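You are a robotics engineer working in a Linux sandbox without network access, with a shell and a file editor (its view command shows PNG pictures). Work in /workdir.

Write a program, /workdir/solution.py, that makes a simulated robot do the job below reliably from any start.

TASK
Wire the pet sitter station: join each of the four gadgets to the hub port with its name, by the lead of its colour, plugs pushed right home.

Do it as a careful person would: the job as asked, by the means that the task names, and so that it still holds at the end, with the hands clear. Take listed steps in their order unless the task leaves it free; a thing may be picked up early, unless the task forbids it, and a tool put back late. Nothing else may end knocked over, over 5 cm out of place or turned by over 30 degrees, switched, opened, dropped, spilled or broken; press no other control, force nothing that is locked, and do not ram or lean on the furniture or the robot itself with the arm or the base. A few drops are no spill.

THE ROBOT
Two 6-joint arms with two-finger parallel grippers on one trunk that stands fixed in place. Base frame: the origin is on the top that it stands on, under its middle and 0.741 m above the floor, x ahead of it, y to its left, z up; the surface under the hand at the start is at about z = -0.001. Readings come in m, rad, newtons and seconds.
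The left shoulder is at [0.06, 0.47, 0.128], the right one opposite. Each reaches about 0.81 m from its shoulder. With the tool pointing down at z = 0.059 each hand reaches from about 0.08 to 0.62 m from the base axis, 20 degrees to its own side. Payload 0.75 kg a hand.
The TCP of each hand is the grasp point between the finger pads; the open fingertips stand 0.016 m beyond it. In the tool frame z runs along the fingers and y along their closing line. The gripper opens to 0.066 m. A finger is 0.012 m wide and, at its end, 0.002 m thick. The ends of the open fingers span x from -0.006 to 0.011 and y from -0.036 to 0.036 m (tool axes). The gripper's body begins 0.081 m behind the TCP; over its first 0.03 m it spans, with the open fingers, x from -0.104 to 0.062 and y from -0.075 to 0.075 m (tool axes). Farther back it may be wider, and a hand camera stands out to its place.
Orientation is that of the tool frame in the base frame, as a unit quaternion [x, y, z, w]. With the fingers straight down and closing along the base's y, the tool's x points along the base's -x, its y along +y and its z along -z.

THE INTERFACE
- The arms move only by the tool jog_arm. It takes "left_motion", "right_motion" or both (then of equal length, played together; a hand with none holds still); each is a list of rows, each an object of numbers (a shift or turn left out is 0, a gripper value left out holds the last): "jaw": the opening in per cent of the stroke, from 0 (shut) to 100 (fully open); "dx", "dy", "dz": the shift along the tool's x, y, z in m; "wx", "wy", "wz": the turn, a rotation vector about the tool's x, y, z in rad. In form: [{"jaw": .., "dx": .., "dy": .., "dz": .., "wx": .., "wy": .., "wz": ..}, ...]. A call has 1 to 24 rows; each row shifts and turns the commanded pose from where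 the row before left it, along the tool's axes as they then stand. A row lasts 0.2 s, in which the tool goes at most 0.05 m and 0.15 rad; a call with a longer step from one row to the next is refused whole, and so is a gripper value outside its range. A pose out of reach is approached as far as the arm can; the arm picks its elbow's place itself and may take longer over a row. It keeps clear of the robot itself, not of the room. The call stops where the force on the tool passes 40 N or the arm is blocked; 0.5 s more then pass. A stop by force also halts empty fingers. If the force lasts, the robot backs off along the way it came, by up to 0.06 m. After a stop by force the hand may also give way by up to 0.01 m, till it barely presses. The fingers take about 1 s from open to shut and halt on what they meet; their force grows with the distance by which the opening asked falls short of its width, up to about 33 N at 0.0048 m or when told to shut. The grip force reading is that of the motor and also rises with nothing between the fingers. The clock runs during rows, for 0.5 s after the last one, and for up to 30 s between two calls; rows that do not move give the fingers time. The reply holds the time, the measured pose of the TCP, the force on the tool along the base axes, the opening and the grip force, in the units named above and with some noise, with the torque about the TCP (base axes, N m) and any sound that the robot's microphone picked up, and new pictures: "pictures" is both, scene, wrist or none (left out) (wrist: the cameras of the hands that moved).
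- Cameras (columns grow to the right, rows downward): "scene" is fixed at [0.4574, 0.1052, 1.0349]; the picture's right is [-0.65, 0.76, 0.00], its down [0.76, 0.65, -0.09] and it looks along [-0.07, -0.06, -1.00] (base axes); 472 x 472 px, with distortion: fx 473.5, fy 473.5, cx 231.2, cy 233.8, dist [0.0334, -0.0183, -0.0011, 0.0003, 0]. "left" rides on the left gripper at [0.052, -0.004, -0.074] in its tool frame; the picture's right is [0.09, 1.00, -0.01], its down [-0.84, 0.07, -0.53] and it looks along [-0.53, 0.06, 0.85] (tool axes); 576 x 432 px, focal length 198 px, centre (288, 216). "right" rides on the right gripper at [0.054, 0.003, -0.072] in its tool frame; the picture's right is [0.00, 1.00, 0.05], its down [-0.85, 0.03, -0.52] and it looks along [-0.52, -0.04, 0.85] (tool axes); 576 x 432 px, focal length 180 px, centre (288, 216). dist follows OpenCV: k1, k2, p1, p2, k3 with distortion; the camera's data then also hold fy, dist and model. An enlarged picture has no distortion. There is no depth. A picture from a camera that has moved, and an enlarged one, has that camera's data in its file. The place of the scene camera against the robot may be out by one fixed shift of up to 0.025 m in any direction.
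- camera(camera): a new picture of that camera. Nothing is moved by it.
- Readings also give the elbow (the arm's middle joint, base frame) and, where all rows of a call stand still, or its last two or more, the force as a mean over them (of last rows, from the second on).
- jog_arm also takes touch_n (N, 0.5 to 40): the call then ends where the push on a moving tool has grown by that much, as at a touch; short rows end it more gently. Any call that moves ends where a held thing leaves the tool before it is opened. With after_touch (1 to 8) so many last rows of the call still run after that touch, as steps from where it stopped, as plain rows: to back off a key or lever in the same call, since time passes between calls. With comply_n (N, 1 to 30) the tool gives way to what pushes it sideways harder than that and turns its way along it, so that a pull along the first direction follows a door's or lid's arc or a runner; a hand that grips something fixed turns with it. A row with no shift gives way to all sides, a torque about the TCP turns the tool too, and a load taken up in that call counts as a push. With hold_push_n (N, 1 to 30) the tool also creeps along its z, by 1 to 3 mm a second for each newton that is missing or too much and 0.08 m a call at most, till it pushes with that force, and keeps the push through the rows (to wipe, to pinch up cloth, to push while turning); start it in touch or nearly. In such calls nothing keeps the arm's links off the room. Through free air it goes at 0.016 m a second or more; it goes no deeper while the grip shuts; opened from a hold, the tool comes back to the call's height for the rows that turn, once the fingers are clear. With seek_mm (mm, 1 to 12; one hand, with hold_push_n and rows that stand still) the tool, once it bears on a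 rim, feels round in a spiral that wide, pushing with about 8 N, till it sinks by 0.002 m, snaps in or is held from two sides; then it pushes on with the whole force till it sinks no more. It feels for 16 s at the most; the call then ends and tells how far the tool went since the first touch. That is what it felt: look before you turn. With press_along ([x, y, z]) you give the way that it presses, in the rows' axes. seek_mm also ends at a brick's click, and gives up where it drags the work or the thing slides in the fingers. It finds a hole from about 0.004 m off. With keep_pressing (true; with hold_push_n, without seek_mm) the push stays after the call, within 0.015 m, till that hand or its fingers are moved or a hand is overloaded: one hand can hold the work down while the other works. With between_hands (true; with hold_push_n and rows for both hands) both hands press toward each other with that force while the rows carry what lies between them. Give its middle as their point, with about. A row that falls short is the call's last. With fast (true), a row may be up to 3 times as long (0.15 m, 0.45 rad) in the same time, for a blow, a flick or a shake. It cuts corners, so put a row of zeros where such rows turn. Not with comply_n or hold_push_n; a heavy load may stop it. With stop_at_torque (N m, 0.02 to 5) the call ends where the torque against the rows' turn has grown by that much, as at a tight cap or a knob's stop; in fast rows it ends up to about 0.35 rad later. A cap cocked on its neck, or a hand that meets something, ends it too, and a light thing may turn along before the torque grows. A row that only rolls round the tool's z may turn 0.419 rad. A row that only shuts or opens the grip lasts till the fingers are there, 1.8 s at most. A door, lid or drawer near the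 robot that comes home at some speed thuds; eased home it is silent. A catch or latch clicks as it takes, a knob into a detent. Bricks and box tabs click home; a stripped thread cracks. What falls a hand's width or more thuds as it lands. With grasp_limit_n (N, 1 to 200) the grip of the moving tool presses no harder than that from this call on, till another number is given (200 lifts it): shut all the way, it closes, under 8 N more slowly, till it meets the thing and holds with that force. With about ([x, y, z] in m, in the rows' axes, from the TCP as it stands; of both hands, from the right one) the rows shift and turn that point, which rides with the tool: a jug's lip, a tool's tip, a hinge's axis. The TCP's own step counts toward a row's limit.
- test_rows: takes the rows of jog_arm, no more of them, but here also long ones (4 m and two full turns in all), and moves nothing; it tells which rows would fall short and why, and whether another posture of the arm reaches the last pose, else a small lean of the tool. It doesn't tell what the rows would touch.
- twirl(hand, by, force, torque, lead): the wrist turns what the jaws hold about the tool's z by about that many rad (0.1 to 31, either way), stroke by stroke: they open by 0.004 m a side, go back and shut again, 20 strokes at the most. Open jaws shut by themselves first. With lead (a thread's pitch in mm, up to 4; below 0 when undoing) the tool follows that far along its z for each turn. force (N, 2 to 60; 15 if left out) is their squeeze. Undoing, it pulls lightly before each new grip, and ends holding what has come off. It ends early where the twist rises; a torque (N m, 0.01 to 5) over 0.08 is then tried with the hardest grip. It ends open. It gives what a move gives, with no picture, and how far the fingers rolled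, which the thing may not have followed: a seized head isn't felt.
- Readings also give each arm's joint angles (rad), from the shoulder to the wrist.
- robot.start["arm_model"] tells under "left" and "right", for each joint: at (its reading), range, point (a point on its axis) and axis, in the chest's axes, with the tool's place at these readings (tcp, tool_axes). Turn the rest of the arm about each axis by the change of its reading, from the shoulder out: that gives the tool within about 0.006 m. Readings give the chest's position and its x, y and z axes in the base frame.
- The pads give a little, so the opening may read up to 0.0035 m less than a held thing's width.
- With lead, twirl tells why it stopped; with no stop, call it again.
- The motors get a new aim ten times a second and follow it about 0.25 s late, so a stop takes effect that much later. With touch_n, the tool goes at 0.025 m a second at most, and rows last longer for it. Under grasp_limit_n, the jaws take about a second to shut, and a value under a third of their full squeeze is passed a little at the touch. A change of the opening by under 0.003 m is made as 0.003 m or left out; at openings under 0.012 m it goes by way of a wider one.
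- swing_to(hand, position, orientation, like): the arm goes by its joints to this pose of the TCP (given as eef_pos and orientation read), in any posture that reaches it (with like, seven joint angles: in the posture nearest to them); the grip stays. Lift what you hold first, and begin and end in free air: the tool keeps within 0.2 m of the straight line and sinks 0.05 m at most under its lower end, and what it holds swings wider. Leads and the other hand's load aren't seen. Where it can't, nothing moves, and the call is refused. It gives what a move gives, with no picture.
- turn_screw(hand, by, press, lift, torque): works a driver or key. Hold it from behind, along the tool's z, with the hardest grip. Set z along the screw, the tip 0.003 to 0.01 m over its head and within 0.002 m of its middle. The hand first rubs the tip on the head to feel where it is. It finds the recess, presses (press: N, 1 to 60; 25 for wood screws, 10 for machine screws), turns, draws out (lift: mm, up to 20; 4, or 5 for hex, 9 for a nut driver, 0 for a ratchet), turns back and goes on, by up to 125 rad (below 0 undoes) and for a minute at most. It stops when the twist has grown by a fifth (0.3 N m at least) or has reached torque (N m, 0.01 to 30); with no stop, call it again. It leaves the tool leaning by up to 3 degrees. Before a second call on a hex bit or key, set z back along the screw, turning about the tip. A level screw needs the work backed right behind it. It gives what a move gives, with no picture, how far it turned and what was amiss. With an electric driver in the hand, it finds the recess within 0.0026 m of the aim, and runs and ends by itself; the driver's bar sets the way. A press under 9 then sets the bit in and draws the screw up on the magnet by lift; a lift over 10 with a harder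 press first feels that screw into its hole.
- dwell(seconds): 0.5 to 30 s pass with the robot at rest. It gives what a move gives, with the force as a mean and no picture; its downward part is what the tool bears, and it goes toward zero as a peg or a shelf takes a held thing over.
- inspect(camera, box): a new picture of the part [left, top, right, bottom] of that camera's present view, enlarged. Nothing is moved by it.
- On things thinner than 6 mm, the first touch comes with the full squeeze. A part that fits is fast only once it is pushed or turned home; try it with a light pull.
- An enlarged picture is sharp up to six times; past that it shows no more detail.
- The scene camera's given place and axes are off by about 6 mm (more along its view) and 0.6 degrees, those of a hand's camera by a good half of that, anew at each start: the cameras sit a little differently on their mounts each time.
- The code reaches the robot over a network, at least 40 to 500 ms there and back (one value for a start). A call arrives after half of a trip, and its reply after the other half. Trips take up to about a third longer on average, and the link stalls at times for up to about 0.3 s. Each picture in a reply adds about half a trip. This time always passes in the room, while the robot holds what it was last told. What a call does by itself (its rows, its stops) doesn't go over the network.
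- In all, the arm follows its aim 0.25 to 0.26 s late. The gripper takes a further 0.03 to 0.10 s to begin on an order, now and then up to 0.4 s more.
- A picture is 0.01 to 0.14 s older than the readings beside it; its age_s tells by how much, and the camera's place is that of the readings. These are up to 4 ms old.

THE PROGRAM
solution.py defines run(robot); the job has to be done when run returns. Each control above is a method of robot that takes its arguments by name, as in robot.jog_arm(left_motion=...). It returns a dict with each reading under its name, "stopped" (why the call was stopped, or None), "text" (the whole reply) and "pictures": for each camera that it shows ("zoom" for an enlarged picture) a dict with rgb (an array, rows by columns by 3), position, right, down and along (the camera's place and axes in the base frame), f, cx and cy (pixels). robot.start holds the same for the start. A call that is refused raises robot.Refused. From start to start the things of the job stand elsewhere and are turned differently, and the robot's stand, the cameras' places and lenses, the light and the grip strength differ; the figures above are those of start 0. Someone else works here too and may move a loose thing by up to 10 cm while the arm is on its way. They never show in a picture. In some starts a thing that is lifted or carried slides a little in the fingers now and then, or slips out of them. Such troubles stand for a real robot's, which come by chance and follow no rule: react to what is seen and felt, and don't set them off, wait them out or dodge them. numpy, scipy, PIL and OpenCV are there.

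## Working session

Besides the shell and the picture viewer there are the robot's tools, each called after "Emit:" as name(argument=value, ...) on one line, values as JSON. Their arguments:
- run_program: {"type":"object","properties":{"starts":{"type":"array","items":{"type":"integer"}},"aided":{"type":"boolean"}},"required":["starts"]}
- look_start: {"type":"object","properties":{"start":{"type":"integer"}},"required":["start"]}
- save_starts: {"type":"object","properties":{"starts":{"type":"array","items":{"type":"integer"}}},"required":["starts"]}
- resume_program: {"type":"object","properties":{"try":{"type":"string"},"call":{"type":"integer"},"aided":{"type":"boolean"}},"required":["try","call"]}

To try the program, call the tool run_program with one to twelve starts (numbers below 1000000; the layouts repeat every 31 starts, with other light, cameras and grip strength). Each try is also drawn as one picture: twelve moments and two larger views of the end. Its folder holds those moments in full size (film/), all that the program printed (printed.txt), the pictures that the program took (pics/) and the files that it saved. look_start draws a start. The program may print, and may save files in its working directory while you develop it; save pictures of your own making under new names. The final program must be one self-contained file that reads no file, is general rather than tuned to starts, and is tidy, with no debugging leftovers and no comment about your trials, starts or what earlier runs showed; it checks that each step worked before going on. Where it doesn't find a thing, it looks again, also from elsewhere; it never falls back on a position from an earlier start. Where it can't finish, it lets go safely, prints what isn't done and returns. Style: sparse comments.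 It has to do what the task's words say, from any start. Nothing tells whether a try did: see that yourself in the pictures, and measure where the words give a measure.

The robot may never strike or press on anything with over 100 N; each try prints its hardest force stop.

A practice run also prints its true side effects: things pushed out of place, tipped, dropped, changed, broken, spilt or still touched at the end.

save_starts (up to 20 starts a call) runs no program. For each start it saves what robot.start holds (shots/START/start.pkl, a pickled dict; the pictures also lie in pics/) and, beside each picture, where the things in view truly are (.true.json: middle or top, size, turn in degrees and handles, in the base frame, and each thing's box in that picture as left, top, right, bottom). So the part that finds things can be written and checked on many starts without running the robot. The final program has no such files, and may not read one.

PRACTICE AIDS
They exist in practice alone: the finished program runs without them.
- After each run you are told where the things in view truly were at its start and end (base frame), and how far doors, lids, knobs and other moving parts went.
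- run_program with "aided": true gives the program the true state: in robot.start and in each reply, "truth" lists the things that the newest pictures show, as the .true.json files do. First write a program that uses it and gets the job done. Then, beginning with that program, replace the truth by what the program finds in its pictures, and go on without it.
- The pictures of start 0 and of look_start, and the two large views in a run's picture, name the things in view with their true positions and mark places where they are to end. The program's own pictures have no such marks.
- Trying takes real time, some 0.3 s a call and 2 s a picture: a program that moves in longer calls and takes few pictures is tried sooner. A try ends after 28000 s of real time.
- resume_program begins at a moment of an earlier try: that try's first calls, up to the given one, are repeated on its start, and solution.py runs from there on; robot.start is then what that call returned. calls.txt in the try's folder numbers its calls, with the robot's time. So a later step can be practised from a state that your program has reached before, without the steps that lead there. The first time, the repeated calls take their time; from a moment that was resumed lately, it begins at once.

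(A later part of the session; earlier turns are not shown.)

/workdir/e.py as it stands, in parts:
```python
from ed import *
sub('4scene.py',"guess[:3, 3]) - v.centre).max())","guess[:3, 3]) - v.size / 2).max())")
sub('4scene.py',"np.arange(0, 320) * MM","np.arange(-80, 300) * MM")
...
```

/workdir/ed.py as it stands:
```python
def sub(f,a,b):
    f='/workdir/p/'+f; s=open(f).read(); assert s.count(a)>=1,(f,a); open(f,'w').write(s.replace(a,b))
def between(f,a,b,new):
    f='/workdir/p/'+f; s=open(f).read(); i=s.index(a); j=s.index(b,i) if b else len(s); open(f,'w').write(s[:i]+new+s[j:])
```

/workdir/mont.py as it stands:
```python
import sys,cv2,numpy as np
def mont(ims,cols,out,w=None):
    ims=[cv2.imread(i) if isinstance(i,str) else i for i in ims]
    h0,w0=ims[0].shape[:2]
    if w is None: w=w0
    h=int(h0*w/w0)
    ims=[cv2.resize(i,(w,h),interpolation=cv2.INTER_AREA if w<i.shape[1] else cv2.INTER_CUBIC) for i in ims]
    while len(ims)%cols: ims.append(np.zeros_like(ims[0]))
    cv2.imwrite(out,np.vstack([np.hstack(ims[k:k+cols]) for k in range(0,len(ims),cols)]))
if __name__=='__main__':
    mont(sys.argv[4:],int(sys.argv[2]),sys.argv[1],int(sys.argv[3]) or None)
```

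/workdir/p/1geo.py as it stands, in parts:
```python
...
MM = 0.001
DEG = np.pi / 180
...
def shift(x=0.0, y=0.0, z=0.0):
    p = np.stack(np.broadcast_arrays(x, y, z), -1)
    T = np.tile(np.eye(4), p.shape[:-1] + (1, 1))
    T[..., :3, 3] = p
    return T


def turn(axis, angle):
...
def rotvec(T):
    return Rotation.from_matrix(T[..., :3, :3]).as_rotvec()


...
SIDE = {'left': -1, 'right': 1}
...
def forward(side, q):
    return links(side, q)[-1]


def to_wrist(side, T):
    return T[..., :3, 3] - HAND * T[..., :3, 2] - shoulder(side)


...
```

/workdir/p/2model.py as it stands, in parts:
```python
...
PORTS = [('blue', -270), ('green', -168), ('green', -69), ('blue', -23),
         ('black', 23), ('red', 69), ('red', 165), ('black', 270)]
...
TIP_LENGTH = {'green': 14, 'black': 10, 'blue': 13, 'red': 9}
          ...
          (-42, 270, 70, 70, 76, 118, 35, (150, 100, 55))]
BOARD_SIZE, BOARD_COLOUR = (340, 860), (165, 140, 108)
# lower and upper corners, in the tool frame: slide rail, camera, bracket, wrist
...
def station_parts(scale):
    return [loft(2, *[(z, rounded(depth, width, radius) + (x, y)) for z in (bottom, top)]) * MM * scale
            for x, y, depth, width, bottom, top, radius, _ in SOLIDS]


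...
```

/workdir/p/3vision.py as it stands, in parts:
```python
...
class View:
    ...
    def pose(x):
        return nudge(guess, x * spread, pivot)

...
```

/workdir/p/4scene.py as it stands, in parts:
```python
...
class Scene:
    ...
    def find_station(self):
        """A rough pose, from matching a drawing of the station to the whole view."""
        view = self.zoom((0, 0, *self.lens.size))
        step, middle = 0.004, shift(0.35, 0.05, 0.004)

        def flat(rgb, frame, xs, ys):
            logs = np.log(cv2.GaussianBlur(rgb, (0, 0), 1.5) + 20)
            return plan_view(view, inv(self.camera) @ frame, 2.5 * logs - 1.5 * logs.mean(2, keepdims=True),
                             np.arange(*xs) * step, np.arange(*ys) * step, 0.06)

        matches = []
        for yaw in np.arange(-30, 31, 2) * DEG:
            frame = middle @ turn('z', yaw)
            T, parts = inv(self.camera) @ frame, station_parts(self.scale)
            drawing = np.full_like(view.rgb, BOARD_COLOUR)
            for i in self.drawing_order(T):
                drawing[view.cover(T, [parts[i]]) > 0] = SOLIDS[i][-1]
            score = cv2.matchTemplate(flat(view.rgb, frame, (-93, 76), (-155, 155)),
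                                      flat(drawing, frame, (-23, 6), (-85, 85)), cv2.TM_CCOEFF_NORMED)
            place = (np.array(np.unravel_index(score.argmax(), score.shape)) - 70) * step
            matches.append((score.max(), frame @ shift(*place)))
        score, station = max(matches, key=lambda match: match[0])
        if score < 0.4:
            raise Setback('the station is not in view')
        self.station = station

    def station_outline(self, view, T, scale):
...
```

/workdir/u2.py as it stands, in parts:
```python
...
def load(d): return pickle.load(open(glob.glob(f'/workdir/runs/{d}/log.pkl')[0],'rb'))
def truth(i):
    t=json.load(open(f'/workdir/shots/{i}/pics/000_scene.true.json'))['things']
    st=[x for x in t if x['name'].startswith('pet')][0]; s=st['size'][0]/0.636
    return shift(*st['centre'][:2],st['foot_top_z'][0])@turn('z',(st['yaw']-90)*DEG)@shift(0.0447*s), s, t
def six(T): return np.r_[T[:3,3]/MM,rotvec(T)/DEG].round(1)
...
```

```bash
cd /workdir && python3 - <<'E'
from ed import *
sub('2model.py',"(340, 860)","(342, 864)")
sub('4scene.py',"""        for yaw in np.arange(-30, 31, 2) * DEG:
            frame = middle @ turn('z', yaw)
            T, parts = inv(self.camera) @ frame, station_parts(self.scale)
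""","""        scales = [self.scale] if self.calibrated else [0.91, 0.97, 1.03]
        for scale, yaw in itertools.product(scales, np.arange(-24, 25, 2) * DEG):
            frame = middle @ turn('z', yaw)
            T, parts = inv(self.camera) @ frame, station_parts(scale)
""")
sub('4scene.py',"""frame @ shift(*place)))
        score, station = max""","""frame @ shift(*place), scale))
        score, station, scale = max""")
sub('4scene.py',"        self.station = station\n","        self.station, self.scale = station, scale\n")
E
python3 a14.py 006 | cut -c1-80
cat > a16.py <<'E'
from u2 import *
def grip(pitch,back,depth=0.004): return shift(back,0,-depth)@turn('y',-pitch)@turn('x',np.pi)@shift(-0.0036,0,-0.0156)
P=np.arange(-40,50)*DEG
for i in range(31):
    S,s,t=truth(i); out=[]
    for k in (2,3,4,5):
        c,y=PORTS[k]; r=[]
        for gap in (TIP_LENGTH[c]*MM+0.004,0):
            T=S@shift(gap,y*MM*s,0.04*s)@grip(P,0.025)
            n=[P[np.argmax(norm(to_wrist(sd,T),axis=1)<0.6)]/DEG if (norm(to_wrist(sd,T),axis=1)<0.6).any() else 99 for sd in (-1,1)]
            r.append(n)
        b=int(np.argmin(r[0])); out.append((r[0][b],'%s %s %3d %3d'%(c[:3],'LR'[b],r[0][b],r[1][b])))
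    if max(o[0] for o in out)>-6: print('%2d'%i,' | '.join(o[1] for o in out))
E
python3 a16.py
```

```text
0 3.4s q0.95 ds-0.004 [ 1.6  3.6 -5.   0.1] 8 [1.2 1.7 0.8] min 1.76 3rd 1.39
3 3.4s q0.94 ds-0.002 [ 3.  -6.1  2.  -0. ] 8 [1.9 1.8 1. ] min 1.82 3rd 1.33
10 3.9s q0.91 ds-0.008 [ 9.7 -8.4 -5.   0.2] 8 [1.8 3.2 3.4] min 1.62 3rd 1.46
19 3.5s q0.94 ds-0.003 [-1.4  0.1  3.   0.2] 8 [2.1 3.2 2.3] min 1.65 3rd 1.38
25 3.2s q0.96 ds0.001 [-6.8  6.1  0.  -0.1] 8 [1.7 2.9 1.4] min 1.76 3rd 1.14
 2 gre R  -4  -9 | blu R   7   2 | bla L   1  -3 | red L -14 -17
 3 gre L  -1  -6 | blu L -17 -23 | bla L -33 -38 | red L -40 -40
 5 gre R  -1  -6 | blu L -16 -21 | bla L -31 -37 | red L -40 -40
 8 gre L  20  14 | blu L   2  -2 | bla L -13 -17 | red L -26 -31
 9 gre L   6   1 | blu L -11 -16 | bla L -27 -32 | red L -40 -40
11 gre L   4  -1 | blu L -12 -17 | bla L -26 -31 | red L -40 -40
15 gre R   7   3 | blu L  13   9 | bla L  -2  -5 | red L -14 -18
17 gre L  20  14 | blu L   6   1 | bla L  -6 -10 | red L -17 -20
18 gre R  -1  -6 | blu L   4   0 | bla L  -8 -12 | red L -19 -23
19 gre R  16  11 | blu L  26  21 | bla L  10   6 | red L  -3  -6
21 gre R  16  11 | blu L   9   5 | bla L  -4  -8 | red L -14 -18
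23 gre R  -4  -9 | blu R  10   6 | bla L  14  12 | red L   5   2
24 gre R -20 -25 | blu R  -3  -8 | bla L -11 -14 | red L -22 -26
27 gre R  11   6 | blu R  19  14 | bla L   7   3 | red L -10 -13
29 gre R   0  -5 | blu R  14  10 | bla L  14  11 | red L   4   0
```

```bash
cd /workdir && ls runs | tail -22 | tr '\n' ' '; for d in runs/011_*; do echo $d; ./lg ${d#runs/} | grep -E "land|=====| gap |touch" | sed -E 's/ F \[.*held/ held/; s/ face.*//' | cut -c1-110 | tr '\n' ';' | sed 's/;[0-9]* =====/\n=/g; s/[0-9]* #land//g'; echo; done; python3 - <<'E'
from u2 import *
L=load(sorted(glob.glob('runs/011_*'))[0][5:])
for n,k,r,_ in L:
    if n=='jog_arm' and r.get('heard'): print(r['text']); print([k for k in r]); break
E
```

```text
008_start10 008_start4 009_start16 009_start25 010_start10 010_start4 011_start10 011_start16 011_start25 011_start4 012_start10 012_start12 012_start13 012_start17 012_start18 012_start19 012_start2 012_start21 012_start27 012_start5 012_start7 012_start9 runs/011_start10
3 ===== left red 165; [0.1 1.2 0.6 0.4 0.2 0.3]; [1 0.9 -0.4 -0.1 0 0.1]; [0.5 0.4 -1.3 0.1 -0.1 0.1];46 gap tip [3 0.2 -1.1 -0.3 1 0.3] held 0.85 [-0.2 -0.3 -0.2 -0.5 0.2 -0];48 touch tip [-1.6 -0.1 -0.3 0.3 0.3 0.2] held 0.85 [-0.2 -0.3 -0.2 -0.2 0.5 -0.1]
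= right green -69; [2.9 0.3 -1 1.8 -1.6 -0.8]; [2.7 -0.2 -15.7 1.1 -0.8 -0.8]; [2.6 -1.8 -12 -1.1 -0.2 -0.2];112 gap tip [4.7 -1.5 -12.9 -0.8 -1.6 -0.5] held 0.85 [0.5 0.1 -0.5 0.4 -3.3 -0.1];114 touch tip [-1.8 -1.1 -1.5 -0.6 3.4 -0.2] held 0.81 [-0.8 0.1 -1.1 0 0.3 0.2]
= left black 23; [0.3 0.5 -5.9 0.1 0.1 -0.1]; [0.3 1.2 -2.7 0.4 0.2 0]; [0.2 0.3 -1.6 0.2 0.1 -0.2];184 gap tip [2.9 0.2 -1.6 0 0.4 -0.1] held 0.84 [-1.7 -0.5 0.3 -0.5 -0.1 0.1];186 touch tip [-2.2 1 0.2 0.8 -0.2 -0.1] held 0.84 [-1.4 -0.4 0.4 0.1 -0.2 -0]
= left blue -23; [7.5 5.6 -4.9 0.9 -0.1 0.7]; [8 5.3 -2.9 0.1 -0.3 1]; [9.2 6.6 -2.2 0.5 -0.2 1.1];253 gap tip [12.3 7 -1.8 0.4 -0.4 0.5] held 0.76 [0.5 -0.3 0 -0.7 -0.9 -0.1];255 touch tip [8.8 8.7 -1.3 1.1 -1.4 1] held 0.75 [0.9 -0.1 0.1 -0.3 -2 -0.4];
runs/011_start16
3 ===== left red 165; [3.1 -1.4 -0.5 -0.1 -0.5 0.4]; [-0.2 1.3 -0.3 0.3 0.1 0.3]; [2.3 0.9 -0.7 0 -0.4 0];39 gap tip [5.1 1.1 -1.5 0.2 -0.1 -0] held 0.83 [-0.1 -0.2 -2.2 0 0.9 0.2];41 touch tip [-1.6 0.7 -0.7 -0.4 -3 -0.1] held 0.83 [0.1 -0.2 -2.6 -0.1 -1.5 0.1]
= right green -69; [2.3 -1.4 -6.6 -1.1 0 -0.6]; [2.4 -1.5 -3 -0.4 -0.4 -0.3]; [-0.5 0.1 -1.7 -0.1 -0.6 0.4];106 gap tip [1.4 -0.2 -1.4 -0.5 1.3 0.7] held 0.78 [-0.4 0.1 -1.8 -1.3 -1 0.7];108 touch tip [-2.5 -0.6 -1.5 -0.2 0.4 0] held 0.77 [-0.5 0.1 -1.8 -1.5 -0.3 0.8]
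= left black 23;
runs/011_start25
3 ===== left red 165; [-1.3 1.3 -1.8 0.6 0.4 0]; [1.5 -0.6 -1.8 0 -0.2 0.2]; [1.4 0.2 -0.5 0.1 -0.2 0.2];40 gap tip [4.2 0.5 -0.7 0.1 0.8 0.2] held 0.88 [-1.7 -0.1 -1.5 -0.2 0.4 0.8];42 touch tip [-1.6 0.7 -0.7 -0.4 -2.1 0.5] held 0.87 [-1.4 -0.1 -1.9 -0.4 -1.7 0.9]
= right green -69; [0.3 -3 -8.2 -1.5 0.2 -0.6]; [-0.6 -0.9 -4.6 -0.6 0.1 -0.2]; [-1.9 0.2 -0.3 -0.1 -0.1 0.5];101 gap tip [0.2 0 -0.8 0 2 0.4] held 0.86 [-0.1 0.3 -0.5 0.7 1.1 -0.3];103 touch tip [-2 -1.1 -2.2 -0.1 0.6 0] held 0.87 [-0.3 0.3 -0.6 0.9 1.9 -0.2]
= left black 23; [0.9 1.5 0.4 0 -0.3 0.1]; [1.1 0.2 0.5 -0.5 -0.1 0.2]; [1.1 -1.5 0 -0.1 0.3 -0.2];177 gap tip [3.8 -1.6 -0.3 -0.2 0.9 -0.1] held 0.88 [-1.3 -0.1 -2.5 -0.2 1.3 1.1];179 touch tip [-2.3 1.1 0.6 -0.4 -0.1 0.4] held 0.88 [-1.1 -0.1 -2.4 -0.2 0.9 1.1]
= left blue -23; [2 1.4 -5.4 0.3 0.2 0.3]; [5.2 0.4 -4.3 0.4 -0.3 0.7]; [4.5 3.6 -3.1 0.6 -0.9 -0];245 gap tip [8.5 3.3 -3.3 0.3 -2.9 0.3] held 0.71 [-1 -0.1 -1.6 -0.3 1.8 0.6];247 touch tip [2.1 2.6 -2.9 0.8 -0.8 0.1] held 0.73 [-1.2 -0.1 -1.9 -0.1 2 0.8];
runs/011_start4
3 ===== left red 165; [1.3 0.8 -1.3 0.1 0.1 0.1]; [0.4 0.7 -1.2 0.4 0.1 -0.1]; [-0.2 1 -0.7 0 -0.5 0.2];45 gap tip [2.2 0.4 -1.1 -0.2 1 0.1] held 0.85 [-0.7 -0.2 -1 0.6 2.1 0.1];47 touch tip [-1.6 -0.3 -0.1 -0.2 0.4 0.3] held 0.83 [-0.8 -0.2 -0.9 0.7 2.7 0.1]
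= right green -69; [1.9 -2.3 -4.2 -0.5 0 -0.1]; [1.8 -0.6 -2 -0.4 -0.2 0]; [0.5 0.3 -0.2 -0.1 -0.1 0.1];110 gap tip [3.8 -0.6 0 -0.6 1.6 0.4] held 0.89 [0.3 0.1 3.5 0 7.2 0.1];112 touch tip [-0.1 -1.2 0 -0.3 -0.3 -0] held 0.88 [0 0.1 3.2 0 6.9 0.1]
= left black 23;
time: 79.0
left_eef_pos: [0.343, 0.2327, 0.0599]
left_orientation: [0.994, -0.007, -0.11, -0.007]
left_wrist_force: [14.5, 1.5, -3.9]
left_mean force: [15.09, 1.73, -4.26]
left_torque: [0.02, -0.3, -0.03]
left_width: 0.0162
left_finger_force: 33.0
left_joint angles: [0.635, 0.286, 0.0, 1.785, 0.122, 1.258, -2.571]
left_elbow: [0.1739, 0.3861, 0.3991]
right_eef_pos: [0.2826, 0.1225, 0.0832]
right_orientation: [0.43, 0.862, 0.239, -0.122]
right_wrist_force: [-0.9, -0.5, 31.8]
right_mean force: [-0.19, -0.98, 32.14]
right_torque: [0.21, -0.03, -0.02]
right_width: 0.0
right_finger_force: 25.9
right_joint angles: [1.143, 0.728, 0.0, 1.04, 0.284, 0.895, 1.943]
right_elbow: [0.1611, -0.2478, 0.313]
left joints allow a turn about the tool's z of: [0.349, -5.585]
chest position: [-0.0, 0.0, 0.128]
chest axes: [[1.0, 0.0, 0.0003], [0.0, 1.0, 0.0001], [-0.0003, -0.0001, 1.0]]
heard: snap
['stopped', 'text', 'time', 'left_eef_pos', 'left_orientation', 'left_wrist_force', 'left_mean force', 'left_torque', 'left_width', 'left_finger_force', 'left_joint angles', 'left_elbow', 'right_eef_pos', 'right_orientation', 'right_wrist_force', 'right_mean force', 'right_torque', 'right_width', 'right_finger_force', 'right_joint angles', 'right_elbow', "left joints allow a turn about the tool's z of", 'chest position', 'chest axes', 'heard', 'truth', 'pictures']
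```

```bash
cd /workdir && python3 - <<'E'
from u2 import *
o=[]
for d in sorted(glob.glob('shots/*'),key=lambda d:int(d[6:])):
    p=pickle.load(open(d+'/start.pkl','rb'))['pictures']['scene']; o.append('%s %s f%d'%(d[6:],np.round(p['position'],2).tolist(),p['f']))
print(' | '.join(o))
# tilt and offset of the hands at the ports
for d in sorted(glob.glob('runs/01[01]_*')):
    L=load(d[5:]); S=truth(int(d.split('start')[1])%31)[0]; last=None
    for n,k,r,h in L:
        z=r.get('pictures',{}).get('zoom')
        if z and 'TS' in z and z['col']!=last:
            last=z['col']; nm=k['camera']; v=View(z); g=inv(forward(SIDE[nm],np.delete(L[0][2][nm+'_joint angles'],2)))@View(L[0][2]['pictures'][nm]).pose
            R=v.pose@inv(g); T=S@inv(z['TS'])@inv(h[nm]['mount'])
            print(d[5:],nm,last,((T-R)[:3,3]/MM).round(),(rotvec(T@inv(R))/DEG).round(1),'dw %.0f'%((norm(to_wrist(SIDE[nm],R))-norm(to_wrist(SIDE[nm],T)))/MM))
E
```

```text
0 [0.46, 0.11, 1.03] f473 | 1 [0.36, 0.14, 1.07] f383 | 2 [0.65, 0.01, 1.07] f472 | 3 [0.55, 0.28, 1.0] f446 | 4 [0.57, -0.04, 1.0] f425 | 5 [0.56, 0.03, 1.06] f454 | 6 [0.54, 0.28, 1.03] f496 | 7 [0.54, 0.14, 1.02] f477 | 8 [0.61, 0.25, 1.05] f469 | 9 [0.64, 0.1, 1.04] f451 | 10 [0.93, 0.4, 0.73] f480 | 11 [0.51, 0.09, 1.06] f486 | 12 [0.4, 0.09, 1.09] f454 | 13 [0.58, -0.06, 0.99] f480 | 14 [0.52, -0.19, 1.0] f428 | 15 [0.49, 0.05, 1.1] f437 | 16 [0.47, 0.13, 1.04] f478 | 17 [0.55, 0.26, 1.02] f352 | 18 [0.44, 0.1, 1.05] f425 | 19 [0.51, 0.15, 1.07] f451 | 20 [0.42, 0.04, 1.08] f383 | 21 [0.52, 0.07, 1.06] f461 | 22 [0.59, 0.16, 1.02] f481 | 23 [0.56, 0.05, 1.03] f463 | 24 [0.65, -0.06, 1.01] f448 | 25 [0.18, 0.05, 1.07] f384 | 26 [0.5, 0.12, 1.06] f497 | 27 [0.52, 0.22, 1.08] f386 | 28 [0.58, 0.03, 1.04] f465 | 29 [0.55, 0.16, 1.03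] f360 | 30 [0.58, -0.06, 0.99] f407
010_start10 left red [-0. -2. -3.] [ 0.1 -2.8  2.1] dw 8
010_start4 left red [ 1.  1. -2.] [-1.  -0.7 -2. ] dw 3
010_start4 right green [-2.  1.  2.] [ 3.5  2.4 -0.5] dw 5
011_start10 left red [ 0. -2.  1.] [ 0.2 -4.9  2. ] dw 11
011_start10 right green [-4.  9.  7.] [ 3.  -1.4 -3. ] dw 6
011_start10 left black [-0. -4.  3.] [-0.3 -5.9  3.6] dw 12
011_start10 left blue [-0. -6.  3.] [-0.4 -5.   2.3] dw 7
011_start16 left red [3. 8. 3.] [ 1.6 -1.5 -2.2] dw 1
011_start16 right green [ 3. -5.  5.] [-2.4 -2.5 -0.3] dw -1
011_start25 left red [0. 6. 5.] [-0.1  0.3  0.6] dw 2
011_start25 right green [ 2. -2.  1.] [-1.1 -2.8  1.1] dw 1
011_start25 left black [2. 6. 5.] [0.4 0.3 0.3] dw 1
011_start25 left blue [4. 6. 5.] [ 0.5  0.4 -0. ] dw -0
011_start4 left red [2. 0. 2.] [-1.2 -2.4 -1.9] dw 6
011_start4 right green [-2.  1.  6.] [ 3.4  0.7 -0.4] dw 7
```

Emit:
save_starts(starts=[41,50,72,81,103,58])

```text
shots/41: start.pkl, pics/000_scene.true.json, pics/000_right.true.json, pics/000_left.true.json
shots/50: start.pkl, pics/000_scene.true.json, pics/000_right.true.json, pics/000_left.true.json
shots/72: start.pkl, pics/000_scene.true.json, pics/000_right.true.json, pics/000_left.true.json
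shots/81: start.pkl, pics/000_scene.true.json, pics/000_right.true.json, pics/000_left.true.json
shots/103: start.pkl, pics/000_scene.true.json, pics/000_right.true.json, pics/000_left.true.json
shots/58: start.pkl, pics/000_scene.true.json, pics/000_right.true.json, pics/000_left.true.json
```

```bash
cd /workdir && python3 - <<'E'
from u2 import *
for i in (10,41,72,103,19,50,81,27,58):
    p=pickle.load(open(f'shots/{i}/start.pkl','rb'))['pictures']['scene']; S,s,t=truth(i)
    print(i,np.round(p['position'],2),int(p['f']),six(S)[[0,1,2,5]],round(s,3),[x['centre'][:2] for x in t if x['name']=='blue plug'])
E
```

```text
10 [0.93 0.4  0.73] 480 [324.8  68.8   9.    1. ] 0.98 [[0.438, 0.129], [0.421, 0.244]]
41 [0.82 0.78 0.34] 602 [324.8  68.8   9.    1. ] 0.98 [[0.438, 0.129], [0.421, 0.244]]
72 [0.6  0.02 1.04] 440 [324.8  68.8   9.    1. ] 0.98 [[0.438, 0.129], [0.421, 0.244]]
103 [ 0.47 -0.05  1.07] 431 [324.8  68.8   9.    1. ] 0.98 [[0.438, 0.129], [0.421, 0.244]]
19 [0.51 0.15 1.07] 451 [473.5  29.    1.    4. ] 0.976 [[0.586, 0.075], [0.578, 0.22]]
50 [0.56 0.29 1.04] 428 [473.5  29.    1.    4. ] 0.976 [[0.586, 0.075], [0.578, 0.22]]
81 [0.78 0.05 1.01] 457 [473.5  29.    1.    4. ] 0.976 [[0.586, 0.075], [0.578, 0.22]]
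27 [0.52 0.22 1.08] 386 [452.3  17.    7.   11. ] 0.94 [[0.538, 0.028], [0.516, 0.218]]
58 [ 0.5  -0.02  1.1 ] 370 [452.3  17.    7.   11. ] 0.94 [[0.538, 0.028], [0.516, 0.218]]
```

Emit:
save_starts(starts=[31,32,33,34,35,36,37,38,39,40,42,43,44,45,46,47,48,49,51,52])

```text
shots/31: start.pkl, pics/000_scene.true.json, pics/000_right.true.json, pics/000_left.true.json
shots/32: start.pkl, pics/000_scene.true.json, pics/000_right.true.json, pics/000_left.true.json
shots/33: start.pkl, pics/000_scene.true.json, pics/000_right.true.json, pics/000_left.true.json
shots/34: start.pkl, pics/000_scene.true.json, pics/000_right.true.json, pics/000_left.true.json
shots/35: start.pkl, pics/000_scene.true.json, pics/000_right.true.json, pics/000_left.true.json
shots/36: start.pkl, pics/000_scene.true.json, pics/000_right.true.json, pics/000_left.true.json
shots/37: start.pkl, pics/000_scene.true.json, pics/000_right.true.json, pics/000_left.true.json
shots/38: start.pkl, pics/000_scene.true.json, pics/000_right.true.json, pics/000_left.true.json
shots/39: start.pkl, pics/000_scene.true.json, pics/000_right.true.json, pics/000_left.true.json
shots/40: start.pkl, pics/000_scene.true.json, pics/000_right.true.json, pics/000_left.true.json
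shots/42: start.pkl, pics/000_scene.true.json, pics/000_right.true.json, pics/000_left.true.json
shots/43: start.pkl, pics/000_scene.true.json, pics/000_right.true.json, pics/000_left.true.json
shots/44: start.pkl, pics/000_scene.true.json, pics/000_right.true.json, pics/000_left.true.json
shots/45: start.pkl, pics/000_scene.true.json, pics/000_right.true.json, pics/000_left.true.json
shots/46: start.pkl, pics/000_scene.true.json, pics/000_right.true.json, pics/000_left.true.json
shots/47: start.pkl, pics/000_scene.true.json, pics/000_right.true.json, pics/000_left.true.json
shots/48: start.pkl, pics/000_scene.true.json, pics/000_right.true.json, pics/000_left.true.json
shots/49: start.pkl, pics/000_scene.true.json, pics/000_right.true.json, pics/000_left.true.json
shots/51: start.pkl, pics/000_scene.true.json, pics/000_right.true.json, pics/000_left.true.json
shots/52: start.pkl, pics/000_scene.true.json, pics/000_right.true.json, pics/000_left.true.json
```

Emit:
save_starts(starts=[53,54,55,56,57,59,60,61,62,63,64,65,66,67,68,69,70,71,134,165])

```text
shots/53: start.pkl, pics/000_scene.true.json, pics/000_right.true.json, pics/000_left.true.json
shots/54: start.pkl, pics/000_scene.true.json, pics/000_right.true.json, pics/000_left.true.json
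shots/55: start.pkl, pics/000_scene.true.json, pics/000_right.true.json, pics/000_left.true.json
shots/56: start.pkl, pics/000_scene.true.json, pics/000_right.true.json, pics/000_left.true.json
shots/57: start.pkl, pics/000_scene.true.json, pics/000_right.true.json, pics/000_left.true.json
shots/59: start.pkl, pics/000_scene.true.json, pics/000_right.true.json, pics/000_left.true.json
shots/60: start.pkl, pics/000_scene.true.json, pics/000_right.true.json, pics/000_left.true.json
shots/61: start.pkl, pics/000_scene.true.json, pics/000_right.true.json, pics/000_left.true.json
shots/62: start.pkl, pics/000_scene.true.json, pics/000_right.true.json, pics/000_left.true.json
shots/63: start.pkl, pics/000_scene.true.json, pics/000_right.true.json, pics/000_left.true.json
shots/64: start.pkl, pics/000_scene.true.json, pics/000_right.true.json, pics/000_left.true.json
shots/65: start.pkl, pics/000_scene.true.json, pics/000_right.true.json, pics/000_left.true.json
shots/66: start.pkl, pics/000_scene.true.json, pics/000_right.true.json, pics/000_left.true.json
shots/67: start.pkl, pics/000_scene.true.json, pics/000_right.true.json, pics/000_left.true.json
shots/68: start.pkl, pics/000_scene.true.json, pics/000_right.true.json, pics/000_left.true.json
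shots/69: start.pkl, pics/000_scene.true.json, pics/000_right.true.json, pics/000_left.true.json
shots/70: start.pkl, pics/000_scene.true.json, pics/000_right.true.json, pics/000_left.true.json
shots/71: start.pkl, pics/000_scene.true.json, pics/000_right.true.json, pics/000_left.true.json
shots/134: start.pkl, pics/000_scene.true.json, pics/000_right.true.json, pics/000_left.true.json
shots/165: start.pkl, pics/000_scene.true.json, pics/000_right.true.json, pics/000_left.true.json
```

```bash
cd /workdir && python3 - <<'E'
from u2 import *
ims=[]; n=0
for d in sorted(glob.glob('shots/*'),key=lambda d:int(d[6:])):
    p=pickle.load(open(d+'/start.pkl','rb'))['pictures']['scene']; n+=1
    if p['along'][2]>-0.93: print(d[6:],np.round(p['position'],2),int(p['f'])); ims.append(np.ascontiguousarray(p['rgb'][...,::-1]))
print(n); mont(ims,4,'v/m.png',440)
E
```

```text
10 [0.93 0.4  0.73] 480
31 [0.77 0.01 1.3 ] 645
34 [0.64 0.09 1.  ] 432
41 [0.82 0.78 0.34] 602
67 [0.67 0.1  1.03] 472
81 [0.78 0.05 1.01] 457
77
```

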